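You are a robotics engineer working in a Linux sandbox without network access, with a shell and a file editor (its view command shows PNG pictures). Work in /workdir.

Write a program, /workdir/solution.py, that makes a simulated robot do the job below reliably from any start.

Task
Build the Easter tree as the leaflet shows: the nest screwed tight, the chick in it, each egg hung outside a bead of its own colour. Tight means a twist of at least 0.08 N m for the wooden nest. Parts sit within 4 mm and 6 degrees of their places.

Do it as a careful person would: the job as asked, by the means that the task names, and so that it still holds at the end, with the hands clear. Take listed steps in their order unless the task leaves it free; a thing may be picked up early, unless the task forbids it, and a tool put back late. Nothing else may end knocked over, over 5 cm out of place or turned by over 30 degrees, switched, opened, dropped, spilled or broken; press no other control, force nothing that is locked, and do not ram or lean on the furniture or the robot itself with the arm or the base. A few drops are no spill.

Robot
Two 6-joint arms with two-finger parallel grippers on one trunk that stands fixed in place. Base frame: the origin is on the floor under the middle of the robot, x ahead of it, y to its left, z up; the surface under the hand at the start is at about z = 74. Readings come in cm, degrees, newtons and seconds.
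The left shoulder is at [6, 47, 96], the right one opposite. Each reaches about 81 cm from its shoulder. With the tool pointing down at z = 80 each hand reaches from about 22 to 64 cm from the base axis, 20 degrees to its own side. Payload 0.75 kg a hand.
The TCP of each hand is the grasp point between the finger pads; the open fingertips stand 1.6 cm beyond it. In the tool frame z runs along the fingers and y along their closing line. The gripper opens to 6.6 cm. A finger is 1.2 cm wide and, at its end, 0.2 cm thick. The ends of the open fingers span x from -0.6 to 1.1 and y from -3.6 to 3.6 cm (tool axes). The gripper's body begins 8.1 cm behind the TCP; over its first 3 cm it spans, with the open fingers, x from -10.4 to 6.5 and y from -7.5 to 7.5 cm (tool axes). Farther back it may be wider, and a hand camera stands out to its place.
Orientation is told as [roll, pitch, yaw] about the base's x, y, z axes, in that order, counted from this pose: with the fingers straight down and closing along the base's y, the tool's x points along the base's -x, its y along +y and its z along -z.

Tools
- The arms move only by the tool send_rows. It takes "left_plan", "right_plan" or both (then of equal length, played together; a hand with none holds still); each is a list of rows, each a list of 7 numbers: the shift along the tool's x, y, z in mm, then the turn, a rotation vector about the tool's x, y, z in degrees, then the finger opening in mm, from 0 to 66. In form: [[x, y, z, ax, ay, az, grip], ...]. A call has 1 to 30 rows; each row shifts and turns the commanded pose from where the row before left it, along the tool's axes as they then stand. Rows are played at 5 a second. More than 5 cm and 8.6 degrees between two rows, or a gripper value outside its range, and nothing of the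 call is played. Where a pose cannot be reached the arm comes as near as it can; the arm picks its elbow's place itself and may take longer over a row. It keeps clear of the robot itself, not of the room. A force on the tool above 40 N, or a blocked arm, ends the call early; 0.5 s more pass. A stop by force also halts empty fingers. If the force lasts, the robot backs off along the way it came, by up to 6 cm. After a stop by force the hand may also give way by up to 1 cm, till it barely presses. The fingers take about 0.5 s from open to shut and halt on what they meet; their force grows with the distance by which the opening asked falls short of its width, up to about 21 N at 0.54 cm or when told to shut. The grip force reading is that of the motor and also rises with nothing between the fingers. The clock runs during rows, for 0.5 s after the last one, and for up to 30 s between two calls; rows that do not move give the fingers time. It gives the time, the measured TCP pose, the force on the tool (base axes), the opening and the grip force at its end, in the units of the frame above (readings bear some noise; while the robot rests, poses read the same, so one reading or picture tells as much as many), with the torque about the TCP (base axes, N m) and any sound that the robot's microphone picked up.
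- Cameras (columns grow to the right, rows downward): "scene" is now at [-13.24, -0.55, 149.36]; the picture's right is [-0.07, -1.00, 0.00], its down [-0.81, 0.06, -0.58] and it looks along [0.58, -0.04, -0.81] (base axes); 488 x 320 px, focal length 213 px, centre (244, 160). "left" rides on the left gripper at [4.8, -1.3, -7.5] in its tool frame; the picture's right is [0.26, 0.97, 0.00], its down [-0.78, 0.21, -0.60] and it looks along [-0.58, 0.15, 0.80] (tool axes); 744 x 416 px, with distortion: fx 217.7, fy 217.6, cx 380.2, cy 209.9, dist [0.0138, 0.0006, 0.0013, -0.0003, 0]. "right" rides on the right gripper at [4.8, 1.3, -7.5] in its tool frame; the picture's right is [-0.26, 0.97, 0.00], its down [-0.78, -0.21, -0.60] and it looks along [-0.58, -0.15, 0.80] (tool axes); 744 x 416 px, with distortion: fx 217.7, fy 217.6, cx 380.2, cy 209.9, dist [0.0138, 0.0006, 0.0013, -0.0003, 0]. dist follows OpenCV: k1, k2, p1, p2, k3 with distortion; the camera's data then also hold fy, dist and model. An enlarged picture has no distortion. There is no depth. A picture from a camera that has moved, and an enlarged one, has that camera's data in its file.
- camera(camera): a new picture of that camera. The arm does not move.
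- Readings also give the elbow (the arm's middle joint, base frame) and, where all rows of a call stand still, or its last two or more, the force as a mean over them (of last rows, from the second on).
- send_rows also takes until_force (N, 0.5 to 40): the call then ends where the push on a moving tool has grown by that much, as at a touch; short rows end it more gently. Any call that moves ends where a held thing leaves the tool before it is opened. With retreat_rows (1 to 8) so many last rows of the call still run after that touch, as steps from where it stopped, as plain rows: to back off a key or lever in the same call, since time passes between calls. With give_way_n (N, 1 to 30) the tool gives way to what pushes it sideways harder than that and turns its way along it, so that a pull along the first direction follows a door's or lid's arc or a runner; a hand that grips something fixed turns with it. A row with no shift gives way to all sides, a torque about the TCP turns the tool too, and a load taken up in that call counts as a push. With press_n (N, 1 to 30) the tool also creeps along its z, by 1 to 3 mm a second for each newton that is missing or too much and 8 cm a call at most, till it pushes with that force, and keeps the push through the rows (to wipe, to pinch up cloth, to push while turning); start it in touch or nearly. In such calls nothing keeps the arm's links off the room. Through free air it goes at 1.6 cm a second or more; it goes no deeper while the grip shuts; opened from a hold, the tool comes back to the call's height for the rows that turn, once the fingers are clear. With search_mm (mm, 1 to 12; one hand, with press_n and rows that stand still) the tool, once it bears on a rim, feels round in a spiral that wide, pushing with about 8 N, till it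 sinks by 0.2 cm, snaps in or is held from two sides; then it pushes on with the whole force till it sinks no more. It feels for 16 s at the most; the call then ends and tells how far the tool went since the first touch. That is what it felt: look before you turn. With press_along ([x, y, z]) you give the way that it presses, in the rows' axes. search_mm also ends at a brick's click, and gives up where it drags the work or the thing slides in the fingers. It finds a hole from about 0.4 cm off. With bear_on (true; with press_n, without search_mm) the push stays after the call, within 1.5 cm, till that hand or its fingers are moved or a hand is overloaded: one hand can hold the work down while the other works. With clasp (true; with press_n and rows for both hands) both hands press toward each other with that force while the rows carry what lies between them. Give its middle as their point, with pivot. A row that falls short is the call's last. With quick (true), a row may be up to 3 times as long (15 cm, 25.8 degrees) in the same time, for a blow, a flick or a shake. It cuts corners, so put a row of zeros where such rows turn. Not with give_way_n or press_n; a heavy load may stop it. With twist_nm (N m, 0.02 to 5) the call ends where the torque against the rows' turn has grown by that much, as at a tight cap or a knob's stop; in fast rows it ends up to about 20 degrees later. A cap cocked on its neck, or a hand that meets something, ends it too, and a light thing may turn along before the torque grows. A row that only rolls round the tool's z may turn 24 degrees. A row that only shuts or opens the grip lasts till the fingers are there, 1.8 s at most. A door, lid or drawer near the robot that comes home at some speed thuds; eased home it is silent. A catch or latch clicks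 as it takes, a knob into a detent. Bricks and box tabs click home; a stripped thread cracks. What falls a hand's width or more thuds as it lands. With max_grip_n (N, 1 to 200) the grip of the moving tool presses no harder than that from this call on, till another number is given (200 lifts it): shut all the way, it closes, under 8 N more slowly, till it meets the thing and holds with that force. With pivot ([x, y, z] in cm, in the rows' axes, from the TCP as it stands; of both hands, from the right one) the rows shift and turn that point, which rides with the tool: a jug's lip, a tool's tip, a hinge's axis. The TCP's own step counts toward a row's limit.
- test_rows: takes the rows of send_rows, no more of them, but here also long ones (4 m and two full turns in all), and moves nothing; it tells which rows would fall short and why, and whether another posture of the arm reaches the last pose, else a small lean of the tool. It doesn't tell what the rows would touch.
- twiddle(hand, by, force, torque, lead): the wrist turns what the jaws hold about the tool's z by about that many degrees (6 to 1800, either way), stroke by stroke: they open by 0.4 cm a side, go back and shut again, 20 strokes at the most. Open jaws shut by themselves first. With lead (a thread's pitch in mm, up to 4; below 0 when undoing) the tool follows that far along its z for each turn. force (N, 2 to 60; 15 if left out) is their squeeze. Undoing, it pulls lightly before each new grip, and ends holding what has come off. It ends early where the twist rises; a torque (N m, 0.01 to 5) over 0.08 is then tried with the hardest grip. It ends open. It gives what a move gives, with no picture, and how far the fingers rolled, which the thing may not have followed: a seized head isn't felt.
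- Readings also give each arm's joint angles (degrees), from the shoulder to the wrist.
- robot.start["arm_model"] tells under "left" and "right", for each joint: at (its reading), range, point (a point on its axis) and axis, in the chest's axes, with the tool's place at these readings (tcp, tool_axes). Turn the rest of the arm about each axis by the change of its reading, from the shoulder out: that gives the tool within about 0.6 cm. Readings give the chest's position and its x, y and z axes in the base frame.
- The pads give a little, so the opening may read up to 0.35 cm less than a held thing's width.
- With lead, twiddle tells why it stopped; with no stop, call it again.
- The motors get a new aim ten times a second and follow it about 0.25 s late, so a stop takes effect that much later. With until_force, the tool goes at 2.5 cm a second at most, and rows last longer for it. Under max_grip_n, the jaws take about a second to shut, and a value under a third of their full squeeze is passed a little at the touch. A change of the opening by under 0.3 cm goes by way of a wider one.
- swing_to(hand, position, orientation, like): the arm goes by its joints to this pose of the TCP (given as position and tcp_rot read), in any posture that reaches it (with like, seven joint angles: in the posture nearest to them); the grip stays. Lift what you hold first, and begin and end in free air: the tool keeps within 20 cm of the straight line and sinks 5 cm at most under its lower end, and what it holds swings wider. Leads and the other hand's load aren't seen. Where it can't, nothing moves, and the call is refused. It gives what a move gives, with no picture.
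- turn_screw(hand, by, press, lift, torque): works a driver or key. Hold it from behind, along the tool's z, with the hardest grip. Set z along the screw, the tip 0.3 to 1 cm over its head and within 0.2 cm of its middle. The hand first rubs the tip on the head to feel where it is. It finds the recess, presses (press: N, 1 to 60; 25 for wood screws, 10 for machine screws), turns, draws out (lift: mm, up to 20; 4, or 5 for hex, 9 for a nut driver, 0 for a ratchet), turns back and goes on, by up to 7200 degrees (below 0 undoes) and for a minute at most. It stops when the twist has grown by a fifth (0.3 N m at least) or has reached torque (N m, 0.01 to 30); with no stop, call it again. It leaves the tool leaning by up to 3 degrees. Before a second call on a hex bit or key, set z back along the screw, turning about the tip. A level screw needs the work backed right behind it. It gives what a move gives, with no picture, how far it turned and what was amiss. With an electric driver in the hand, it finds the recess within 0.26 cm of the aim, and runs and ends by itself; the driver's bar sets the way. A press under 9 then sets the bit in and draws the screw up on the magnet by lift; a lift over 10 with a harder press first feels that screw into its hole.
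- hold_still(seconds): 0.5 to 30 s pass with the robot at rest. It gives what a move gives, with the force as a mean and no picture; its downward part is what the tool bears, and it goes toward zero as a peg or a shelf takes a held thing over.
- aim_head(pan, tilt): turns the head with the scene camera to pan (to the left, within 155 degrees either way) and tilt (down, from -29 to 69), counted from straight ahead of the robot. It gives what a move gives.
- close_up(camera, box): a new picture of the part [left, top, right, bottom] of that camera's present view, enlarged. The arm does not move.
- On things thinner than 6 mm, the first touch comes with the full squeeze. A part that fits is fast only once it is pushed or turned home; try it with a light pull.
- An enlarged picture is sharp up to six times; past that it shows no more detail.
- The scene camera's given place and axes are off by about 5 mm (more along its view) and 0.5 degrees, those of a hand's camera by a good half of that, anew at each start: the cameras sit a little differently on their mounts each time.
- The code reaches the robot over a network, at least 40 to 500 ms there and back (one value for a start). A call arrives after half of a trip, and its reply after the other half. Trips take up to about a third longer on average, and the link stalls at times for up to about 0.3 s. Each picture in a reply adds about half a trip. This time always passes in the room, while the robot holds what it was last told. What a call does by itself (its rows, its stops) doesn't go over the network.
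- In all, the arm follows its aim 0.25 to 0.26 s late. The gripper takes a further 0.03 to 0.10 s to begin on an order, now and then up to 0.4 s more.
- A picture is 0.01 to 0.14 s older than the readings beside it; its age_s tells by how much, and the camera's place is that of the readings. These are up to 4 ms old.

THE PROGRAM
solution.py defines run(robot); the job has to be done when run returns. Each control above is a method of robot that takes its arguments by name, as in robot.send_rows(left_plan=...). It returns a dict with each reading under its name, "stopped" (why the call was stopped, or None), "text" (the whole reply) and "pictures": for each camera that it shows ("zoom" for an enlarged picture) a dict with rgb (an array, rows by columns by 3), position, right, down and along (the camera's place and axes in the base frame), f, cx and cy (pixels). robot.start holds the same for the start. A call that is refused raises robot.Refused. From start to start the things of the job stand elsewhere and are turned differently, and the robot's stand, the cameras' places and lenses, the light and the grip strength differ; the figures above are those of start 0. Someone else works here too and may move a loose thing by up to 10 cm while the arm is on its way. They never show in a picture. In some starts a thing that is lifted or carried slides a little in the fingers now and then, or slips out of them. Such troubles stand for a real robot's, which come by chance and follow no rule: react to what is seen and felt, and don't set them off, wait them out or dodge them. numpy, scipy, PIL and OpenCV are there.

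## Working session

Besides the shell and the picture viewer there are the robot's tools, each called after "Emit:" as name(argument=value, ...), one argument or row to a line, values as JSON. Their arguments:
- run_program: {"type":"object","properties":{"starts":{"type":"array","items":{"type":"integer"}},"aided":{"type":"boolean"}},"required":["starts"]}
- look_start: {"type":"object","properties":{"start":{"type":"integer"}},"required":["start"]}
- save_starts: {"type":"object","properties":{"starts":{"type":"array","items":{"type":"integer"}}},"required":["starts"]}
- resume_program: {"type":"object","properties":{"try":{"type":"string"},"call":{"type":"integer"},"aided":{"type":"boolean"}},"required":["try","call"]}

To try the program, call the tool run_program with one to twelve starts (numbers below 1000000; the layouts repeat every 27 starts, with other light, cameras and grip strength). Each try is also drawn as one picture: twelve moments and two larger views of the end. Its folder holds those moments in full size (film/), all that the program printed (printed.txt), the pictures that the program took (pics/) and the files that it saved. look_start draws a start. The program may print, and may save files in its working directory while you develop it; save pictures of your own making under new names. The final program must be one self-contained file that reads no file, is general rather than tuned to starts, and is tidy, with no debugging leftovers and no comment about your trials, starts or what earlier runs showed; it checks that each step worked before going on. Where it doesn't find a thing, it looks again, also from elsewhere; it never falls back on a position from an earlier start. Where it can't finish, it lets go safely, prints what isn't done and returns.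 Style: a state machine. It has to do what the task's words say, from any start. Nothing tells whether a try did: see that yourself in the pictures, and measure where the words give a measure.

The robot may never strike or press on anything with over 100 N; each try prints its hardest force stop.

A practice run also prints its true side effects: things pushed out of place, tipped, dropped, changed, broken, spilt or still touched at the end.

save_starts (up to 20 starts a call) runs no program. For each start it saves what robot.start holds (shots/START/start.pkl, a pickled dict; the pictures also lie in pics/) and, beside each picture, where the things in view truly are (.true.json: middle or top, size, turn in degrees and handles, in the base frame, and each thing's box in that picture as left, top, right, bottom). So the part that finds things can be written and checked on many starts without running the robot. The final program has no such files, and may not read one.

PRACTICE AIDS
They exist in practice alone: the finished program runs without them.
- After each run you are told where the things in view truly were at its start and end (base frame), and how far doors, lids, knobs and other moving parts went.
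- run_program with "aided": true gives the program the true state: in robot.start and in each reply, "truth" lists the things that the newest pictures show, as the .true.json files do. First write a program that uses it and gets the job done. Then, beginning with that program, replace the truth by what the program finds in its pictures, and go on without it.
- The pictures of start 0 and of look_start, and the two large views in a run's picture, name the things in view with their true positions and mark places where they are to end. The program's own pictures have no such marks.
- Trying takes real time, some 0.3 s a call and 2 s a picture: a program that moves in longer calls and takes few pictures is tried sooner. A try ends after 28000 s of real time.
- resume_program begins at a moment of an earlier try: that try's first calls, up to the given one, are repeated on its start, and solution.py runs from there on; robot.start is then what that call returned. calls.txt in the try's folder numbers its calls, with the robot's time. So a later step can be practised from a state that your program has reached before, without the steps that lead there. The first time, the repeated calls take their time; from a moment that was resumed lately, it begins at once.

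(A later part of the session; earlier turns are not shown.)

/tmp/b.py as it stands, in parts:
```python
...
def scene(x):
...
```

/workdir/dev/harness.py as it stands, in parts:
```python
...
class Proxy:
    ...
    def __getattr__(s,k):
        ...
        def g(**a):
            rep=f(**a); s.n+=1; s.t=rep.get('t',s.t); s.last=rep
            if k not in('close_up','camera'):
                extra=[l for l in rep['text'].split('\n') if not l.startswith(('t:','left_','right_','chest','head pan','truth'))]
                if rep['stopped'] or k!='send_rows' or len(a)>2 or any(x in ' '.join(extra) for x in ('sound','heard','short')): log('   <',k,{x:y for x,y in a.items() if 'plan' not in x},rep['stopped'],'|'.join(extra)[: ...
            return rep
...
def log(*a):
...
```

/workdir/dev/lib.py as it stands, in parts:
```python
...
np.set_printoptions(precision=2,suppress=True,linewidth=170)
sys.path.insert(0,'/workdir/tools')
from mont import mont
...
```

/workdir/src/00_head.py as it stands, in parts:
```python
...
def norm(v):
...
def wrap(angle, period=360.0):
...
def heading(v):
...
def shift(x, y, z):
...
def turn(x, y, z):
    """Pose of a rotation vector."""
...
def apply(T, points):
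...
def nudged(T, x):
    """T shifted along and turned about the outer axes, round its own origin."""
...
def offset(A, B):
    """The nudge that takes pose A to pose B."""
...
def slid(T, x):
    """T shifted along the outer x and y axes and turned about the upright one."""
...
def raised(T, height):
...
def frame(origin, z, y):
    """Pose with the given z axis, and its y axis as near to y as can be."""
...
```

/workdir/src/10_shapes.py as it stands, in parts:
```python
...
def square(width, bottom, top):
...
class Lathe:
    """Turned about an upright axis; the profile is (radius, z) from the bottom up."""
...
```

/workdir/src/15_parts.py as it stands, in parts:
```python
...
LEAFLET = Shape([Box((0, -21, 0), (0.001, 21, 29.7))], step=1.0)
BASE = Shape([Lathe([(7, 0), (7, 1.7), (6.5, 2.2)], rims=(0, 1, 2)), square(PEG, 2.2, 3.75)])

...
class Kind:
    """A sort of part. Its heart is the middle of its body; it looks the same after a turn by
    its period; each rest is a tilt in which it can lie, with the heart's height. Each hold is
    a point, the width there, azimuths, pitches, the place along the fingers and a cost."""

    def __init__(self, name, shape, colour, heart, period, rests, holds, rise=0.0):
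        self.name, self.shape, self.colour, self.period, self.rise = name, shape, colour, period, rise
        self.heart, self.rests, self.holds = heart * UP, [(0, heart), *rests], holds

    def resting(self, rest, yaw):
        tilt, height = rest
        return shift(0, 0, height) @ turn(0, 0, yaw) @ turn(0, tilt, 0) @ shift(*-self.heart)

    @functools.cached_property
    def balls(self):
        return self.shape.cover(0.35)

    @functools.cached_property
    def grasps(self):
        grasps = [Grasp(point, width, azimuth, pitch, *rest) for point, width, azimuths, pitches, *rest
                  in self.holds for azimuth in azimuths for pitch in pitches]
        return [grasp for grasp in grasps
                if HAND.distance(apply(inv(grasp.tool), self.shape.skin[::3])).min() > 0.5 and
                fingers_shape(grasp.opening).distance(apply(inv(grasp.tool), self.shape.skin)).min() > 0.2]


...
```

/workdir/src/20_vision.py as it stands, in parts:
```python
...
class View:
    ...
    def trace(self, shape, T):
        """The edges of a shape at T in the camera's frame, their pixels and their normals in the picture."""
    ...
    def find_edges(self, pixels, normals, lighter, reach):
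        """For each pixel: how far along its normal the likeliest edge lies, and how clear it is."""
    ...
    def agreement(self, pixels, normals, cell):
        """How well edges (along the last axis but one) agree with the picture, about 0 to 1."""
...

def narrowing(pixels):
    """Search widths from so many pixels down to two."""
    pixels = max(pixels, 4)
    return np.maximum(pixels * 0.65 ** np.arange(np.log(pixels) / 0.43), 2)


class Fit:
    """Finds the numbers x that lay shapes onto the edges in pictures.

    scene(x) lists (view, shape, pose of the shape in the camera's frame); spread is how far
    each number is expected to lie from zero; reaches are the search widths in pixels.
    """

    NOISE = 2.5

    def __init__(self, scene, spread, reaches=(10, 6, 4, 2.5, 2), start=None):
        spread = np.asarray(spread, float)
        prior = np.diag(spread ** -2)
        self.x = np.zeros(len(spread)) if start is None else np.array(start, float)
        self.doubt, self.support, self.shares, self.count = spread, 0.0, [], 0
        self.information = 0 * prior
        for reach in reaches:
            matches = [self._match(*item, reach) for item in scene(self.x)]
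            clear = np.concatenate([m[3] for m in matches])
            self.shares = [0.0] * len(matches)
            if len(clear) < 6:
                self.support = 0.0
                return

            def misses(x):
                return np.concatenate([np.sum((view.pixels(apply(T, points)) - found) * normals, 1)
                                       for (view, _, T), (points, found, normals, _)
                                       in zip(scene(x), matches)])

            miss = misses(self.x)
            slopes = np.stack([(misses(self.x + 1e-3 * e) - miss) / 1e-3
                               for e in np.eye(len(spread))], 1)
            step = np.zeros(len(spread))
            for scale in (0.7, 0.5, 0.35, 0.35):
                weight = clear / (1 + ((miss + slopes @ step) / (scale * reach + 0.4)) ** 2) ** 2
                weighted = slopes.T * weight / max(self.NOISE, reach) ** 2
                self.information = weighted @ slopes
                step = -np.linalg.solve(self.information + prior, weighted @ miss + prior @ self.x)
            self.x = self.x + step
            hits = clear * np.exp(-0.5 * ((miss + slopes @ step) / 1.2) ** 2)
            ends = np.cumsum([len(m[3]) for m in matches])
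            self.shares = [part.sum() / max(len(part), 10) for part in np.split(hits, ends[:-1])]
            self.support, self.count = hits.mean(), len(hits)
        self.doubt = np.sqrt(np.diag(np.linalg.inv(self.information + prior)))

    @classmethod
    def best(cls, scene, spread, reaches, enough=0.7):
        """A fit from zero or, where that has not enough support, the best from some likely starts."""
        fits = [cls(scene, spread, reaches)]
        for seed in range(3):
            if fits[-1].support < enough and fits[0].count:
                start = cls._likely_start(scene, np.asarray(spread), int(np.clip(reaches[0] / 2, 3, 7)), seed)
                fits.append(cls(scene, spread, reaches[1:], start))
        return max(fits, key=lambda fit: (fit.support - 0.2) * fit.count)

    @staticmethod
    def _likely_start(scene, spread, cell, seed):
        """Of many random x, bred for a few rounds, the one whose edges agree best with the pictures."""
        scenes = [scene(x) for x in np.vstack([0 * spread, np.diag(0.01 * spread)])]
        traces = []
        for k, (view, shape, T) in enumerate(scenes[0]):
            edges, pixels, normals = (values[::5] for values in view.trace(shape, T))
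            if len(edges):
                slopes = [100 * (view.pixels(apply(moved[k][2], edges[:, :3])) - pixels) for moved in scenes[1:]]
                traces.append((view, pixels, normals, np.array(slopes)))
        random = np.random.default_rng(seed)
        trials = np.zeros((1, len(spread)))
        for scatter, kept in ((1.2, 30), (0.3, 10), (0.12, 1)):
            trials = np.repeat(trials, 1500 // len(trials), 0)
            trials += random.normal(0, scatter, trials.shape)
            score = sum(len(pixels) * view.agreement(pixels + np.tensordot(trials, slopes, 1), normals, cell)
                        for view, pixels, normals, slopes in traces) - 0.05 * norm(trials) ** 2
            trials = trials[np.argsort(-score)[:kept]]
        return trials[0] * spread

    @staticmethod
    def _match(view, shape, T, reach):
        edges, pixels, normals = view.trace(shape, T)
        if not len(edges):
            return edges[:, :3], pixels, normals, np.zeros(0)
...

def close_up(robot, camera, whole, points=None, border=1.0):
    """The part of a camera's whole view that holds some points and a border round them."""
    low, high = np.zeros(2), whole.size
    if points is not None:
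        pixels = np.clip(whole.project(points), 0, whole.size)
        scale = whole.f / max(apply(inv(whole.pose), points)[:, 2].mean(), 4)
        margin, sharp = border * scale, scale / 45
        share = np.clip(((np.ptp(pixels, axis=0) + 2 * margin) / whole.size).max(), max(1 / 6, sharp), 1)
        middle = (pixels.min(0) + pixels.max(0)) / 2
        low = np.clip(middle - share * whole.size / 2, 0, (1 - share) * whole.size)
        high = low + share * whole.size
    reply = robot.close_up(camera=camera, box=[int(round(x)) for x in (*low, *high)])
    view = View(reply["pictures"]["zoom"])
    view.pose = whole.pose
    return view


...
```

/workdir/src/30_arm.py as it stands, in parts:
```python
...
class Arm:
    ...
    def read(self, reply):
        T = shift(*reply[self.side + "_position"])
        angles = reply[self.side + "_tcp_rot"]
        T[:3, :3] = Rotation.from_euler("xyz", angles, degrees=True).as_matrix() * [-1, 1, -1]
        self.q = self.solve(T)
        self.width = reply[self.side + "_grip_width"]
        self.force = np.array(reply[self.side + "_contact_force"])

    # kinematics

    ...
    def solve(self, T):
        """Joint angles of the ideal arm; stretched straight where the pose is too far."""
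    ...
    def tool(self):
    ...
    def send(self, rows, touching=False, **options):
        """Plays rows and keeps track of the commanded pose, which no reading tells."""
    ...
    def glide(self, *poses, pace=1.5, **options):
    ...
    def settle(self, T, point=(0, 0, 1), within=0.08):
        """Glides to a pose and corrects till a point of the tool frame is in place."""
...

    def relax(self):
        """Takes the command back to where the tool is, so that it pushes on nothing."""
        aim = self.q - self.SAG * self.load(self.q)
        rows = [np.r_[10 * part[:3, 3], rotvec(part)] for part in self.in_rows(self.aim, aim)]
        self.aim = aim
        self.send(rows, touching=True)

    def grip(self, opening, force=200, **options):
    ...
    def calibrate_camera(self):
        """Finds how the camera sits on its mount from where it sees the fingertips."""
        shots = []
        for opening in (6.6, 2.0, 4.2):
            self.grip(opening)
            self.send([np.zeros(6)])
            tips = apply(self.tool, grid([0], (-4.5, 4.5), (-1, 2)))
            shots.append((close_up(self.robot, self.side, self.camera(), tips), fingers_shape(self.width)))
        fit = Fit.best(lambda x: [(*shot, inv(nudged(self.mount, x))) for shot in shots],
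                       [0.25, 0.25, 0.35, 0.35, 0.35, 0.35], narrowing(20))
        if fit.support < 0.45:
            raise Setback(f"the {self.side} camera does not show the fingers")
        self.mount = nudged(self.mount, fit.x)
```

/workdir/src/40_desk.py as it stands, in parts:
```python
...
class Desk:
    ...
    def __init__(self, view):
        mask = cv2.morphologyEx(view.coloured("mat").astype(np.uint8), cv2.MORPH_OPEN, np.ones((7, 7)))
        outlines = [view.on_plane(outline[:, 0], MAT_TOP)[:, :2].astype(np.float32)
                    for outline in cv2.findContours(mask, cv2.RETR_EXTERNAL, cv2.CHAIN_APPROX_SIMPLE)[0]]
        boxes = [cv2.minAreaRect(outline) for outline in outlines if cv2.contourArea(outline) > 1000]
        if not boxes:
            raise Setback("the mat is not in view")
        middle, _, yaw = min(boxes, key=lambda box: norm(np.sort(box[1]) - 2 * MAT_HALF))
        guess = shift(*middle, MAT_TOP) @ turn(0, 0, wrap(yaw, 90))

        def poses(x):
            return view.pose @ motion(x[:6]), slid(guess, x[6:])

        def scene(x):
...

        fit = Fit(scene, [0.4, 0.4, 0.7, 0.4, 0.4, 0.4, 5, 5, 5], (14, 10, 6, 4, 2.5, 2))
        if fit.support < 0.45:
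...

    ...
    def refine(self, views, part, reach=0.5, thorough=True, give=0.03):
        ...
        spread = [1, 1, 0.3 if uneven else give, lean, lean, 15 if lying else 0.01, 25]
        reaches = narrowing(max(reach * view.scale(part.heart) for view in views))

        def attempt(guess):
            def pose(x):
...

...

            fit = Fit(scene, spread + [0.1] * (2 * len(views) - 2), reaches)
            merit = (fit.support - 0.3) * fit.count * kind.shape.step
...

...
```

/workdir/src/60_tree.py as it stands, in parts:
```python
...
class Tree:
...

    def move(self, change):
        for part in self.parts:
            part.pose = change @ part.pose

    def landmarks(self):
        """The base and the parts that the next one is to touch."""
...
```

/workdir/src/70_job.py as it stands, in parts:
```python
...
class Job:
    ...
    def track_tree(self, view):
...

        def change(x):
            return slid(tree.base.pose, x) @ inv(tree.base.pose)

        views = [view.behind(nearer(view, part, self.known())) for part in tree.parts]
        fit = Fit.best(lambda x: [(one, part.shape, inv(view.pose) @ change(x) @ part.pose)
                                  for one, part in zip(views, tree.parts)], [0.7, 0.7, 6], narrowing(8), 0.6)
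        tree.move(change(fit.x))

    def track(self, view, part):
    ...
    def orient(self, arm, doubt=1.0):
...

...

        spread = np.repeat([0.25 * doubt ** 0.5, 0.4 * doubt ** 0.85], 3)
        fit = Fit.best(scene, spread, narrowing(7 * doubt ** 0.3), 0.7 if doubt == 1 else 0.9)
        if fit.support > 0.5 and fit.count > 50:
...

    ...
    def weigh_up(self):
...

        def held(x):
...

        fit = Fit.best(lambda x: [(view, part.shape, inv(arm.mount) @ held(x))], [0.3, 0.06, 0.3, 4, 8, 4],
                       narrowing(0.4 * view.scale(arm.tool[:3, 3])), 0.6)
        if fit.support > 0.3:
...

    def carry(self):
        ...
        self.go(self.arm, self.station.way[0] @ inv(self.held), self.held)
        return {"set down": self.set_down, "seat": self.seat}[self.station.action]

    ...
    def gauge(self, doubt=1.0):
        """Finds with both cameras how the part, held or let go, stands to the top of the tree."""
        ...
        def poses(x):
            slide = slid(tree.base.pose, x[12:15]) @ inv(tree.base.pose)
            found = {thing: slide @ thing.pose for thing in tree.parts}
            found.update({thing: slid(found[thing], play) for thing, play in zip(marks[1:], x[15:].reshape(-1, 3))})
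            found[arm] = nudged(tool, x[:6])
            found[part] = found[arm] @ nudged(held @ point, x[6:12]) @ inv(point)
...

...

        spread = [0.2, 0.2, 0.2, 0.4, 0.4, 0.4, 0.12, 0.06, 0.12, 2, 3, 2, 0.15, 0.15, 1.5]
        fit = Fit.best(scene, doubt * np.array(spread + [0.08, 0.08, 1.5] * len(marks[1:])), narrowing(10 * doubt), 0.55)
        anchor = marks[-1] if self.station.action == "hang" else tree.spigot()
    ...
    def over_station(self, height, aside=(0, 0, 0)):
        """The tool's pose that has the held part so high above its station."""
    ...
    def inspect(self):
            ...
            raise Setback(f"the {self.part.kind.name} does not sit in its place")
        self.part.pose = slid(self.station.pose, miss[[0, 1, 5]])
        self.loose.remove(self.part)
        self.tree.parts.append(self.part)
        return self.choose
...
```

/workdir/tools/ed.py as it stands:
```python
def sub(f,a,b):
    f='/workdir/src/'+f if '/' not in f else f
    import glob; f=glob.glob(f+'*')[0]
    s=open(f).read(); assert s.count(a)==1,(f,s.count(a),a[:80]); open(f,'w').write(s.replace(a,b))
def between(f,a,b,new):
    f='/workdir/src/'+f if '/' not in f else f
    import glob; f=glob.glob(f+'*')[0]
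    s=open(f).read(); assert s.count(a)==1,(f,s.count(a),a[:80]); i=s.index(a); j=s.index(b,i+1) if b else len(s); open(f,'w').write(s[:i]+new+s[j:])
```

View /workdir/pics/m.png

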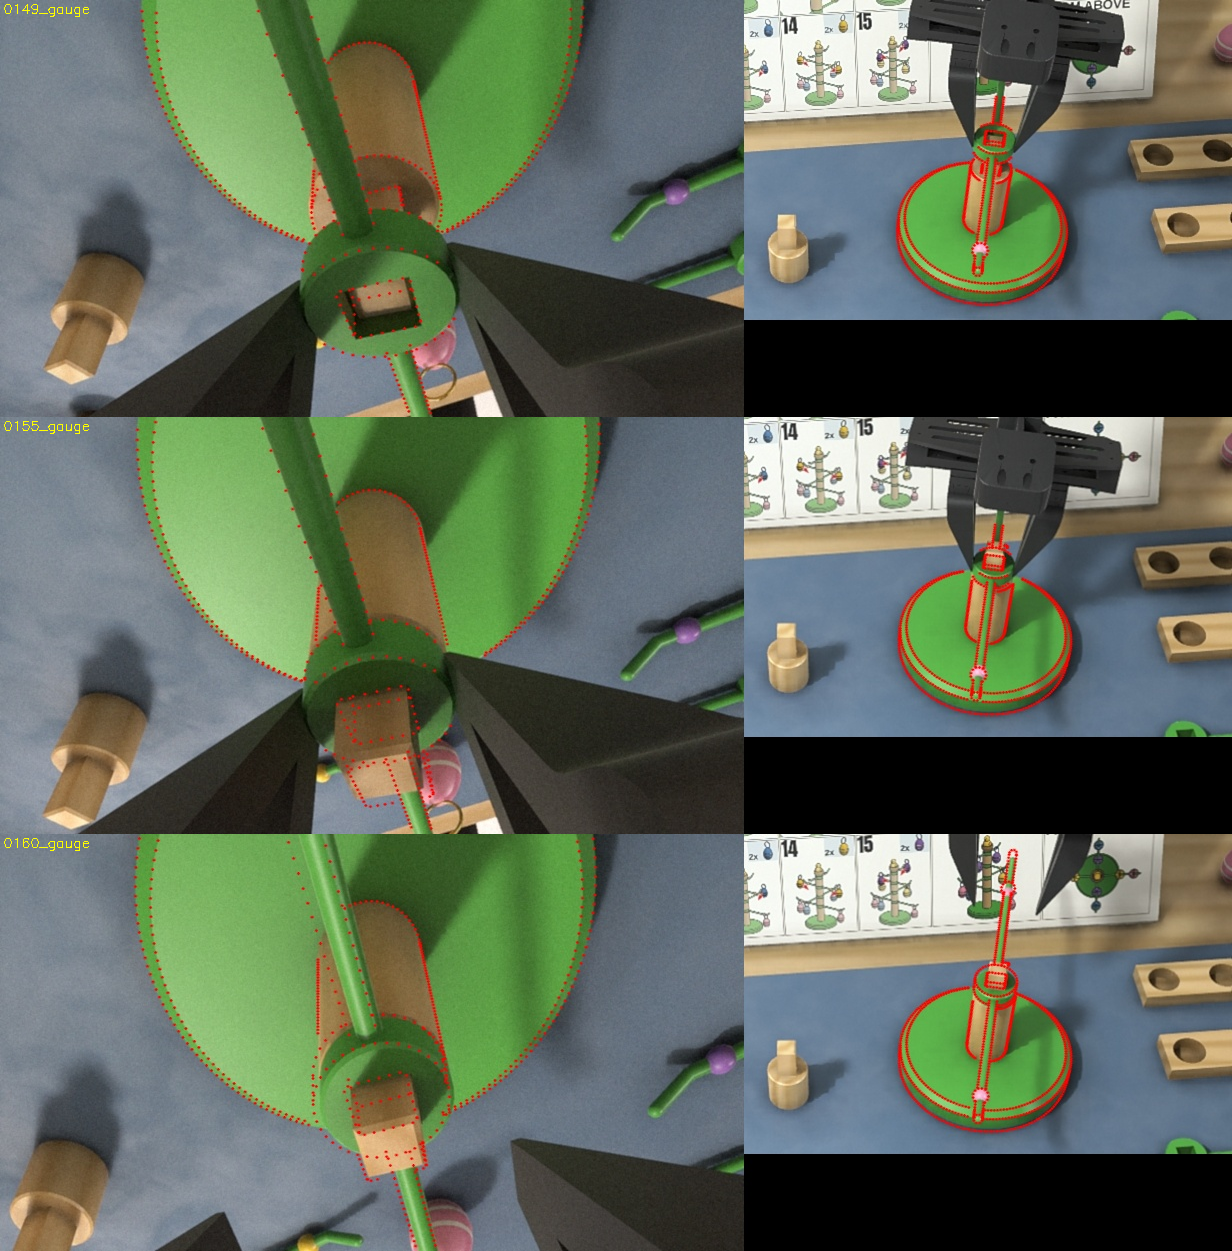

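```bash
cd /workdir && cat > /tmp/e.py <<'EOF'
import sys; sys.path.insert(0,'/workdir/tools')
from ed import *
between('20','def narrowing(','def close_up(','''class Fit:
    """Finds the numbers x that lay shapes onto the edges in pictures.

    scene(x) lists (view, shape, pose of the shape in the camera's frame); spread is how far
    each number is expected to lie from zero; reach is how far off the edges may be at first.
    """

    NOISE = 2.5

    def __init__(self, scene, spread, reach, start=None):
        prior = np.diag(np.asarray(spread, float) ** -2)
        self.x = np.zeros(len(spread)) if start is None else start
        self.information = 0 * prior
        for narrowing in 0.65 ** np.arange(12):
            matches = [view.match(shape, T, reach, narrowing) for view, shape, T in scene(self.x)]
            clear, widths = (np.concatenate([match[k] for match in matches]) for k in (3, 4))
            self.support, self.shares, self.count = 0.0, [0.0] * len(matches), len(clear)
            if self.count < 6:
                return

            def misses(x):
                return np.concatenate([np.sum((view.pixels(apply(T, points)) - found) * normals, 1)
                                       for (view, _, T), (points, found, normals, *_) in zip(scene(x), matches)])

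            miss, step = misses(self.x), np.zeros(len(spread))
            slopes = np.stack([(misses(self.x + 1e-3 * e) - miss) / 1e-3 for e in np.eye(len(spread))], 1)
            for scale in (0.7, 0.5, 0.35, 0.35):
                weight = clear / (1 + ((miss + slopes @ step) / (scale * widths + 0.4)) ** 2) ** 2
                weighted = slopes.T * weight / np.maximum(self.NOISE, widths) ** 2
                self.information = weighted @ slopes
                step = -np.linalg.solve(self.information + prior, weighted @ miss + prior @ self.x)
            self.x = self.x + step
            hits = clear * np.exp(-0.5 * ((miss + slopes @ step) / 1.2) ** 2)
            ends = np.cumsum([len(match[3]) for match in matches])
            self.shares = [some.sum() / max(len(some), 10) for some in np.split(hits, ends[:-1])]
            self.support = hits.mean()
            if widths.max() <= 2:
                return

    @classmethod
    def best(cls, scene, spread, reach, enough=0.7):
        """A fit from zero or, where that has not enough support, the best from some likely starts."""
        fits = [cls(scene, spread, reach)]
        for seed in range(3):
            if fits[-1].support < enough and fits[0].count:
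                fits.append(cls(scene, spread, reach / 2, cls._likely_start(scene, np.asarray(spread), reach, seed)))
        return max(fits, key=lambda fit: (fit.support - 0.2) * fit.count)

    @staticmethod
    def _likely_start(scene, spread, reach, seed):
        """Of many random x, bred for a few rounds, the one whose edges agree best with the pictures."""
        scenes = [scene(x) for x in np.vstack([0 * spread, np.diag(0.01 * spread)])]
        traces = []
        for k, (view, shape, T) in enumerate(scenes[0]):
            edges, pixels, normals = (values[::5] for values in view.trace(shape, T))
            if len(edges):
                slopes = [100 * (view.pixels(apply(moved[k][2], edges[:, :3])) - pixels) for moved in scenes[1:]]
                cell = int(np.clip(reach / 2 * view.scale(apply(view.pose @ T, edges[:, :3].mean(0))), 3, 7))
                traces.append((view, pixels, normals, np.array(slopes), cell))
        random = np.random.default_rng(seed)
        trials = np.zeros((1, len(spread)))
        for scatter, kept in ((0.7 + 0.4 * seed, 60), (0.4, 30), (0.2, 10), (0.1, 1)):
            trials = np.repeat(trials, 1200 // len(trials), 0)
            trials += random.normal(0, scatter, trials.shape) * random.random((len(trials), 1)) ** 0.3
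            score = sum(len(pixels) * view.agreement(pixels + np.tensordot(trials, slopes, 1), normals, cell)
                        for view, pixels, normals, slopes, cell in traces) - 0.05 * norm(trials) ** 2
            trials = trials[np.argsort(-score)[:kept]]
        return trials[0] * spread


''')
sub('20','''    @functools.cached_property
    def contours(''','''    def match(self, shape, T, reach, narrowing):
        """Points on a shape's edges, the pixels where they seem to be, the normals there,
        how clear that is and how many pixels wide the search was."""
        edges, pixels, normals = self.trace(shape, T)
        points = edges[:, :3]
        if not len(edges):
            return points, pixels, normals, np.zeros(0), np.zeros(0)
        width = max(narrowing * max(reach * self.scale(apply(self.pose @ T, points.mean(0))), 4), 2)
        away, clear = self.find_edges(pixels, normals, norm(edges[:, 3:]) > 1.5, width)
        return points, pixels + away[:, None] * normals, normals, clear, np.full(len(edges), width)

    @functools.cached_property
    def contours(''')
sub('30','narrowing(20))','0.35)')
sub('40','(14, 10, 6, 4, 2.5, 2))','1.4)')
sub('40','        reaches = narrowing(max(reach * view.scale(part.heart) for view in views))\n','')
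sub('40','- 2), reaches)','- 2), reach)')
sub('70','narrowing(8), 0.6)','0.7, 0.6)')
sub('70','narrowing(7 * doubt ** 0.3)','0.8 * doubt ** 0.4')
sub('70','''[0.3, 0.06, 0.3, 4, 8, 4],
                       narrowing(0.4 * view.scale(arm.tool[:3, 3])), 0.6)''','''[0.3, 0.06, 0.3, 4, 8, 4], 0.4, 0.6)''')
sub('70','''            slide = slid(tree.base.pose, x[12:15]) @ inv(tree.base.pose)
            found = {thing: slide @ thing.pose for thing in tree.parts}
            found.update({thing: slid(found[thing], play) for thing, play in zip(marks[1:], x[15:].reshape(-1, 3))})
''','''            found = tree.swayed(x[12:17])
            found.update({thing: slid(found[thing], play) for thing, play in zip(marks[1:], x[17:].reshape(-1, 3))})
''')
sub('70','0.15, 0.15, 1.5]\n','0.15, 0.15, 1.5, 0.6, 0.6]\n')
sub('70','narrowing(10 * doubt), 0.55)','0.5 * doubt, 0.6)')
sub('60','''    def move(self, change):
        for part in self.parts:
            part.pose = change @ part.pose
''','''    def swayed(self, x):
        """The poses after the base has slid and turned by x[:3], and what is on it has leant by x[3:]."""
        base, foot = self.base, raised(self.base.pose, FOOT.rise)
        change = nudged(foot, np.r_[x[:2], 0, x[3:], x[2]]) @ inv(foot)
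        return {part: slid(base.pose, x) if part is base else change @ part.pose for part in self.parts}

    def add(self, part):
        """Takes a part on; the stack is known to stand straight when nothing touches it."""
        self.parts.append(part)
        centre = np.r_[self.base.pose[:2, 3], MAT_TOP]
        for part in self.parts:
            if part.kind.rise:
                part.pose = shift(*centre) @ turn(0, 0, heading(part.pose[:3, 0]))
                centre += part.kind.rise * UP
''')
sub('70','''        def change(x):
            return slid(tree.base.pose, x) @ inv(tree.base.pose)

''','')
sub('70','inv(view.pose) @ change(x) @ part.pose)','inv(view.pose) @ pose)')
sub('70','for one, part in zip(views, tree.parts)], [0.7, 0.7, 6]','for one, (part, pose) in zip(views, tree.swayed(x).items())], [0.7, 0.7, 6, 0.01, 0.01]')
sub('70','''        tree.move(change(fit.x))
''','''        for part, pose in tree.swayed(fit.x).items():
            part.pose = pose
''')
sub('70','''        self.part.pose = slid(self.station.pose, miss[[0, 1, 5]])
''','')
sub('70','self.tree.parts.append(self.part)','self.tree.add(self.part)')
sub('15','Lathe([(7, 0), (7, 1.7), (6.5, 2.2)], rims=(0, 1, 2)), square(PEG, 2.2, 3.75)','Lathe([(7, 0), (7.04, 1.7), (6.54, 2.2)], rims=(0, 1, 2)), square(PEG, 2.2, 3.76)')
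sub('70','"seat": self.seat}','"seat": self.seat, "screw": None}')
EOF
python3 /tmp/e.py; grep -n "narrowing\|\.doubt" src/*.py dev/*.py | grep -v 20_vision
cat > solution.py <<'EOF'
import os; os.environ['OMP_NUM_THREADS']='1'
import sys; sys.path.insert(0,'/workdir/dev')
import harness
from harness import *
def ex(job,robot):
    arm=job.arm
    def tr(): return [(t['name'],t['centre'],t.get('turn')) for t in robot.last.get('truth',[]) if 'nest' in t['name']]
    def g(d=.7): job.gauge(d); log('miss',job.miss(),arm.force,tr())
    job.carry(); log('q',arm.q)
    g(1)
    arm.glide(job.over_station(1.3),pace=.6,wait=1,touching=True); g()
    arm.settle(job.over_station(1.0),job.held[:3,3],.07); g()
    arm.glide(job.over_station(0.1),pace=.2,wait=1,touching=True); g()
    for k in range(5):
        r=robot.twiddle(hand='right',by=180,lead=1.0,force=15); arm.read(r); arm.opening=arm.width
        log(r['text']); job.held=None; g()
def run(robot): harness.run(robot,resume='022_start0/0469',extra=ex)
EOF
```

```text
(no output)
```

Emit:
resume_program(
  try="022_start0",
  call=469,
  aided=true,
)

```text
start 0: the program ran to its end; ended at 671 s after 30 calls; force stops 0; side effects: none; picture: runs/023_start0/film.png
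truly, at the start (base frame, cm): long trunk piece middle [32.6, -13.4, 79.2], turned -16.0 degrees; longest branch middle [27.7, 3.0, 75.7], turned -90.0 degrees; hanging egg middle [61.1, -58.6, 77.1], turned -33.0 degrees; hanging egg middle [50.6, -55.0, 77.1], turned 101.0 degrees; short trunk piece middle [42.9, 29.2, 77.1], turned -84.0 degrees; long branch middle [27.7, -27.0, 75.7], turned -90.0 degrees; hanging egg middle [45.3, -50.6, 77.7], turned -101.0 degrees; hanging egg middle [39.1, -30.0, 77.7], turned -37.0 degrees; short trunk piece middle [42.1, 2.0, 77.7], turned 161.0 degrees; short branch middle [34.0, 3.0, 75.7], turned -90.0 degrees; hanging egg middle [34.3, -47.3, 77.7], turned 116.0 degrees; hanging egg middle [33.1, -40.8, 77.7], turned -19.0 degrees; studded trunk piece middle [67.2, 25.2, 76.7], turned -97.0 degrees; shortest branch middle [34.0, -27.0, 75.7], turned -90.0 degrees; hanging egg middle [39.9, -49.7, 77.7], turned 36.0 degrees; hanging egg middle [55.3, -38.1, 77.7], turned -160.0 degrees
truly, at the end (base frame, cm): long trunk piece middle [43.1, -14.7, 81.4], turned 77.0 degrees; longest branch middle [43.1, -14.7, 84.4], turned -15.0 degrees; hanging egg middle [61.1, -58.6, 77.1], turned -33.0 degrees; hanging egg middle [50.6, -55.0, 77.1], turned 101.0 degrees; short trunk piece middle [43.1, -14.7, 92.2], turned -107.0 degrees; long branch middle [43.1, -14.7, 89.0], turned 73.0 degrees; hanging egg middle [45.3, -50.6, 77.7], turned -101.0 degrees; hanging egg middle [39.1, -30.0, 77.7], turned -37.0 degrees; short trunk piece middle [43.1, -14.7, 87.6], turned -105.0 degrees; short branch middle [43.1, -14.7, 93.5], turned -17.0 degrees; hanging egg middle [34.3, -47.3, 77.7], turned 116.0 degrees; hanging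 egg middle [33.1, -40.8, 77.7], turned -19.0 degrees; studded trunk piece middle [43.1, -14.7, 96.4], turned -107.0 degrees; shortest branch middle [43.2, -14.7, 98.1], turned 72.0 degrees; hanging egg middle [39.9, -49.7, 77.7], turned 36.0 degrees; hanging egg middle [55.3, -38.1, 77.7], turned -160.0 degrees
```

```bash
cd /workdir && grep -v "fit gauge\|^left_\|^chest\|^head\|elbow\|joints allow\|< twiddle\|^truth" runs/023_start0/log.txt | cut -c1-300; python3 tools/mont.py 2 0.6 runs/023_start0/ov/*gauge.jpg
```

```text
470    fit weigh_up sup 0.85 n 84  [ 0.05 -0.02 -0.06  0.04  0.37 -0.  ]
471 q [41.17 28.28 54.43 -1.05 97.69 84.44]
473 miss [-0.16  0.03  3.22  0.08 -0.05 -0.23] [-9.1 -7.8 -5.6] []
476 miss [-0.01 -0.02  1.23 -0.07  0.23 -0.29] [8.3 6.6 3. ] []
481 miss [ 0.04  0.05  0.98  0.09 -0.06 -0.03] [11.4  9.9  2.9] []
484 miss [-0.12 -0.09  0.64  0.93 -1.06 -0.19] [10.1  8.9  6.4] []
485 t: 619.0
right_position: [43.4, -14.98, 100.46]
right_tcp_rot: [1.4, -0.5, -100.1]
right_contact_force: [3.2, 3.7, 1.5]
right_mean force: [3.87, 3.38, 2.12]
right_torque: [-0.12, 0.12, 0.01]
right_grip_width: 6.55
right_grasp_force: 0.0
right_joint angles: [41.1, 27.3, 0.0, 61.7, -1.4, 90.4, 141.2]
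fingers rolled: 180.0
strokes: 3
487 miss [ 0.01  0.02  0.67  0.9  -1.03  2.3 ] [3.2 3.7 1.5] []
488 t: 661.4
right_position: [43.25, -15.1, 104.39]
right_tcp_rot: [1.9, -0.8, -100.4]
right_contact_force: [-3.7, -4.0, -4.9]
right_torque: [0.25, -0.17, 0.02]
right_grip_width: 6.57
right_grasp_force: 0.0
right_joint angles: [41.4, 27.6, 0.0, 53.7, -2.0, 98.1, 141.5]
stopped: the force on the tool changed by as much as was asked; the commanded pose is now the measured one
fingers rolled: 130.0
strokes: 2
490 miss [-0.01  0.    0.58  0.77 -0.7   1.65] [-3.7 -4.  -4.9] []
491 t: 665.8
right_position: [43.16, -15.02, 104.66]
right_tcp_rot: [1.8, -0.6, -100.4]
right_contact_force: [-5.1, -3.8, -4.1]
right_mean force: [-4.99, -4.81, -4.57]
right_torque: [0.17, -0.2, -0.01]
right_grip_width: 0.0
right_grasp_force: 16.6
right_joint angles: [41.4, 27.6, 0.0, 53.2, -1.8, 98.6, 141.5]
fingers rolled: 0.0
strokes: 0
stopped: the jaws are shut, and hold nothing
493 miss [-0.04  0.    0.56  0.64  0.06  1.64] [-5.1 -3.8 -4.1] []
494 t: 668.4
right_position: [43.17, -15.01, 104.7]
right_tcp_rot: [1.8, -0.6, -100.4]
right_contact_force: [-3.2, -3.5, -3.7]
right_mean force: [-4.02, -3.83, -3.68]
right_torque: [0.16, -0.15, 0.07]
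right_grip_width: 0.0
right_grasp_force: 16.2
right_joint angles: [41.4, 27.6, 0.0, 53.1, -1.8, 98.6, 141.5]
fingers rolled: 0.0
strokes: 0
stopped: the jaws are shut, and hold nothing
496 miss [-0.06  0.    0.55  0.68  0.48  1.69] [-3.2 -3.5 -3.7] []
497 t: 671.0
right_position: [43.17, -15.02, 104.75]
right_tcp_rot: [1.8, -0.5, -100.4]
right_contact_force: [-2.5, -2.7, -2.9]
right_mean force: [-3.19, -3.06, -2.92]
right_torque: [0.15, -0.12, 0.06]
right_grip_width: 0.0
right_grasp_force: 16.4
right_joint angles: [41.4, 27.6, 0.0, 53.0, -1.8, 98.6, 141.5]
fingers rolled: 0.0
strokes: 0
stopped: the jaws are shut, and hold nothing
499 miss [-0.06  0.    0.54  0.74  0.65  1.71] [-2.5 -2.7 -2.9] []
```

View /workdir/pics/m.png

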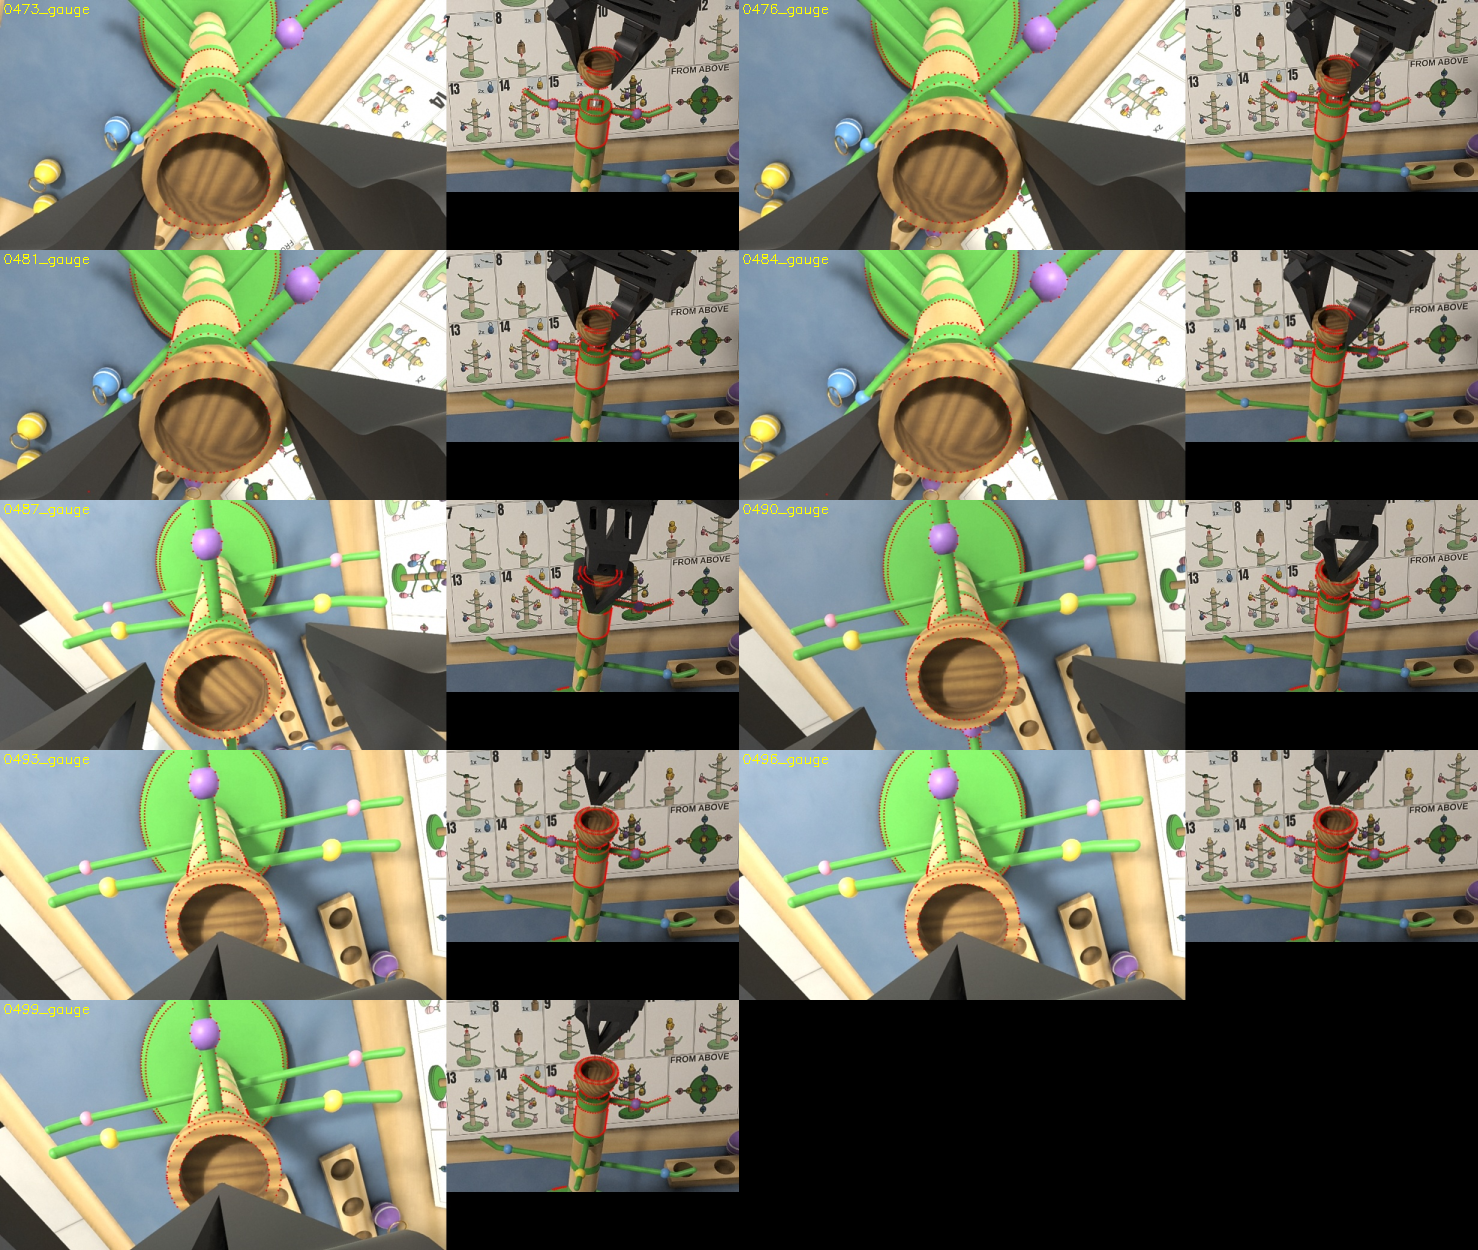

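```bash
cd /workdir && cat > /tmp/e.py <<'EOF'
import sys; sys.path.insert(0,'/workdir/tools')
from ed import *
sub('30','''    def relax(self''','''    def roll(self, to, stride=20, **options):
        """Turns the last joint alone."""
        by = to - self.aim[5]
        count = int(abs(by) / stride) + 1
        self.aim = np.r_[self.aim[:5], to]
        return self.send([[0, 0, 0, 0, 0, self.sign * by / count]] * count + [np.zeros(6)], touching=True, **options)

    def relax(self''')
sub('30','''        self.force = np.array(reply[self.side + "_contact_force"])
''','''        self.force = np.array(reply[self.side + "_contact_force"])
        self.twist = -T[:3, 2] @ reply[self.side + "_torque"]
''')
EOF
python3 /tmp/e.py
cat > solution.py <<'EOF'
import os; os.environ['OMP_NUM_THREADS']='1'
import sys; sys.path.insert(0,'/workdir/dev')
import harness
from harness import *
def ex(job,robot):
    arm=job.arm
    def yaws(): return np.array([wrap(heading(p.pose[:3,0]),90) for p in job.tree.landmarks()])
    def g(d=.7): job.gauge(d); log('miss',job.miss(),arm.force,'tw %.2f'%arm.twist,'tool',apply(inv(arm.tool),job.part.pose[:3,3]),yaws(),'q5 %.0f'%arm.q[5])
    job.carry(); arm.roll(-150)
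    job.station.pose=job.station.pose@turn(0,0,offset(job.station.pose,arm.tool@job.held)[5])
    g(1)
    arm.glide(job.over_station(1.3),pace=.6,wait=1,touching=True); g()
    arm.settle(job.over_station(1.0),job.held[:3,3],.07)
    arm.glide(job.over_station(0.3),pace=.2,wait=1,touching=True); g()
    tool=inv(job.part.pose)@arm.tool
    for k in range(12):
        arm.grip(0,6)
        r=arm.roll(150,12,twist_nm=0.1); log('rolled',arm.q[5],arm.twist,arm.force)
        if r['stopped']: break
        arm.grip(5.4); job.held=None
        arm.roll(-150); g()
        T=frame(apply(job.part.pose,2.35*UP),-UP,arm.tool[:3,1]); arm.settle(T,within=.1)
    job.held=None; g()
    for F in (3,4,6,8,12,200):
        arm.grip(5.4); arm.roll(0); 
        T=frame(apply(job.part.pose,2.35*UP),-UP,arm.tool[:3,1]); arm.settle(T,within=.1)
        arm.grip(0,F); o=[]
        for i in range(5): arm.roll(arm.aim[5]+4,1); o.append(arm.twist)
        log('F',F,robot.last['right_grasp_force'],np.array(o),'lag',arm.aim[5]-arm.q[5]); g()
def run(robot): harness.run(robot,resume='022_start0/0469',extra=ex)
EOF
```

```text
(no output)
```

Emit:
resume_program(
  try="022_start0",
  call=469,
)

```text
start 0: the program ran to its end; ended at 818 s after 153 calls; force stops 0; side effects: et nest is still touched; picture: runs/024_start0/film.png
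truly, at the start (base frame, cm): long trunk piece middle [32.6, -13.4, 79.2], turned -16.0 degrees; longest branch middle [27.7, 3.0, 75.7], turned -90.0 degrees; hanging egg middle [61.1, -58.6, 77.1], turned -33.0 degrees; hanging egg middle [50.6, -55.0, 77.1], turned 101.0 degrees; short trunk piece middle [42.9, 29.2, 77.1], turned -84.0 degrees; long branch middle [27.7, -27.0, 75.7], turned -90.0 degrees; hanging egg middle [45.3, -50.6, 77.7], turned -101.0 degrees; hanging egg middle [39.1, -30.0, 77.7], turned -37.0 degrees; short trunk piece middle [42.1, 2.0, 77.7], turned 161.0 degrees; short branch middle [34.0, 3.0, 75.7], turned -90.0 degrees; hanging egg middle [34.3, -47.3, 77.7], turned 116.0 degrees; hanging egg middle [33.1, -40.8, 77.7], turned -19.0 degrees; studded trunk piece middle [67.2, 25.2, 76.7], turned -97.0 degrees; shortest branch middle [34.0, -27.0, 75.7], turned -90.0 degrees; hanging egg middle [39.9, -49.7, 77.7], turned 36.0 degrees; hanging egg middle [55.3, -38.1, 77.7], turned -160.0 degrees
truly, at the end (base frame, cm): long trunk piece middle [43.1, -14.7, 81.4], turned 75.0 degrees; longest branch middle [43.1, -14.7, 84.4], turned -18.0 degrees; hanging egg middle [61.1, -58.6, 77.1], turned -33.0 degrees; hanging egg middle [50.6, -55.0, 77.1], turned 101.0 degrees; short trunk piece middle [43.1, -14.6, 92.2], turned -114.0 degrees; long branch middle [43.1, -14.6, 89.0], turned 68.0 degrees; hanging egg middle [45.3, -50.6, 77.7], turned -101.0 degrees; hanging egg middle [39.1, -30.0, 77.7], turned -37.0 degrees; short trunk piece middle [43.1, -14.7, 87.6], turned -110.0 degrees; short branch middle [43.1, -14.6, 93.6], turned -27.0 degrees; hanging egg middle [34.3, -47.3, 77.7], turned 116.0 degrees; hanging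 egg middle [33.1, -40.8, 77.7], turned -19.0 degrees; studded trunk piece middle [43.1, -14.6, 96.4], turned -119.0 degrees; shortest branch middle [43.1, -14.5, 98.1], turned 60.0 degrees; hanging egg middle [39.9, -49.7, 77.7], turned 36.0 degrees; hanging egg middle [55.3, -38.1, 77.7], turned -160.0 degrees
truly, parts that move: yellow gift box right inner wall turns from 90 (shut) to 0 (open) degrees: -0 at the start, -0 to -0 on the way, -0 at the end; yellow gift box right wall top turns from 90 (shut) to 0 (open) degrees: -0 at the start, -0 to -0 on the way, -0 at the end; yellow gift box right front ear turns from 90 (shut) to 0 (open) degrees: -0 at the start, -0 to -0 on the way, -0 at the end
```

```bash
cd /workdir && sed -i "s/if not l.startswith(('t:','left_','right_','chest','head pan','truth'))/if not l.startswith(('t:','left_','right_','chest','head pan','truth','stopped')) and 'joints allow' not in l/; s/if rep\['stopped'\] or k!='send_rows' or len(a)>2 or any(x in ' '.join(extra) for x in ('sound','heard','short')):/if rep['stopped'] or ''.join(extra):/" dev/harness.py; grep -v "fit gauge\|None right joints\|None $" runs/024_start0/log.txt | cut -c1-220
```

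```text
470    fit weigh_up sup 0.85 n 84  [ 0.04 -0.02 -0.06  0.06  0.37 -0.  ]
474 miss [ 0.29 -0.05  3.26  0.41 -1.04  0.03] [-8.3 -7.4 -4.4] tw -0.04 tool [ 0.11 -0.04  1.97] [-13.48 -14.65 -14.87] q5 -150
477 miss [ 0.08 -0.05  1.11  0.21 -0.04 -0.19] [4.3 3.9 3.6] tw 0.00 tool [ 0.1  -0.04  1.98] [-13.5  -14.66 -14.91] q5 -149
484 miss [-0.08  0.02  0.63  0.3  -0.01 -0.27] [8.3 7.7 6.5] tw -0.00 tool [ 0.1  -0.05  1.98] [-13.11 -14.28 -14.13] q5 -150
486 rolled 149.90068986821026 0.027505640623032988 [-1.8 -2.5 -2.6]
490 miss [-0.08  0.03  0.52  0.26  0.07 -0.05] [4.2 4.6 1.5] tw -0.04 tool [-0.   -0.13  1.8 ] [-13.33 -14.49 -14.56] q5 -150
494 rolled 149.495261771865 0.04602047901260549 [ 0.3  0.  -0.1]
498 miss [-0.07  0.03  0.45  0.47 -0.05  1.92] [-1.2 -0.5 -0.9] tw 0.01 tool [0.1  0.01 2.32] [-15.19 -16.36 -18.29] q5 -150
503 rolled 149.459645978331 0.016852246294253484 [-5.5 -3.5  0.4]
507 miss [-0.08  0.02  0.39  0.31  0.19  3.51] [2.1 2.  2.9] tw 0.00 tool [-0.04 -0.21  1.97] [-16.72 -17.89 -21.35] q5 -150
511 rolled 149.77110230685437 0.05032669844334327 [-0.5 -0.9 -3.1]
515 miss [-0.08  0.03  0.26  0.25  0.06  3.87] [9.7 8.7 3.8] tw 0.01 tool [-0.17  0.16  2.85] [-17.09 -18.26 -22.07] q5 -150
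520 rolled 149.81057673676455 0.0500601586551356 [-2.3 -1.5  0.1]
524 miss [-0.06  0.03  0.21  0.38 -0.07  1.91] [-2.4 -2.1 -1.2] tw -0.03 tool [-0.08 -0.23  2.21] [-15.22 -16.39 -18.33] q5 -150
528 rolled 149.99802277108148 0.0377023797110682 [ 3.7  2.6 -2.4]
532 miss [-0.05  0.02  0.13  0.37 -0.11  2.18] [7.9 6.5 1.4] tw -0.04 tool [-0.    0.05  2.87] [-15.46 -16.64 -18.83] q5 -150
535 rolled 149.8901050088968 0.025790233212116178 [-6.7 -5.3  0.6]
539 miss [-0.08  0.02  0.06  0.33  0.1   2.27] [3.4 3.9 1.8] tw -0.01 tool [-0.03 -0.03  2.  ] [-15.55 -16.72 -18.99] q5 -150
542    < send_rows {'twist_nm': 0.1} stopped in row 25 (right hand): the held thing left the tool; the commanded pose is now the measured one right joints allow a turn about the tool's z of: [50.0, -300.0]|stopped in row
542 rolled 125.17380520986654 -0.0063540155910448435 [3.6 2.8 2.5]
544 miss [-0.35 -0.06  0.09  0.36 -0.39  2.13] [3.6 2.8 2.5] tw -0.01 tool [-0.1   0.05  2.86] [-15.42 -16.59 -18.73] q5 125
556 F 3 1.5 [0.02 0.01 0.08 0.03 0.01] lag 0.044502121001542605
558 miss [-0.03  0.01 -0.06 -0.18 -0.13  2.62] [-0.2 -1.4  0.5] tw 0.01 tool [-0.19 -0.01  2.4 ] [-15.96 -17.13 -19.81] q5 20
569 F 4 3.9 [0.04 0.1  0.12 0.08 0.05] lag 0.4480323632611416
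571 miss [-0.13  0.01  0.09  0.12 -1.18  3.88] [ 1.3  0.  -0.7] tw 0.05 tool [-0.31  0.04  2.28] [-17.12 -18.29 -22.15] q5 20
580 F 6 6.2 [0.04 0.1  0.1  0.13 0.08] lag 0.6809050133468482
582 miss [-0.03 -0.01 -0.11 -0.27  0.32  4.41] [-5.4 -4.8 -0.5] tw 0.08 tool [0.27 0.   2.3 ] [-17.64 -18.81 -23.18] q5 19
594 F 8 8.3 [0.02 0.08 0.12 0.16 0.2 ] lag 0.9166200184521713
596 miss [-0.    0.   -0.09 -0.48  0.01  6.19] [5.7 3.9 3. ] tw 0.20 tool [-0.12 -0.03  2.02] [-19.37 -20.54 -26.64] q5 20
608 F 12 12.3 [ 0.02 -0.01  0.09  0.18  0.16] lag 1.2379174667327142
610 miss [-0.01 -0.   -0.11 -0.51  0.14  6.76] [11.   8.5  3.4] tw 0.16 tool [ 0.09 -0.02  2.49] [-19.95 -21.11 -27.8 ] q5 19
620 F 200 20.9 [0.04 0.05 0.09 0.11 0.16] lag 1.298492400638203
622 miss [-0.01  0.01 -0.05 -0.81  0.98  7.69] [-6.  -5.3 -0.2] tw 0.16 tool [ 0.06 -0.03  2.29] [-20.77 -21.93 -29.44] q5 19
```

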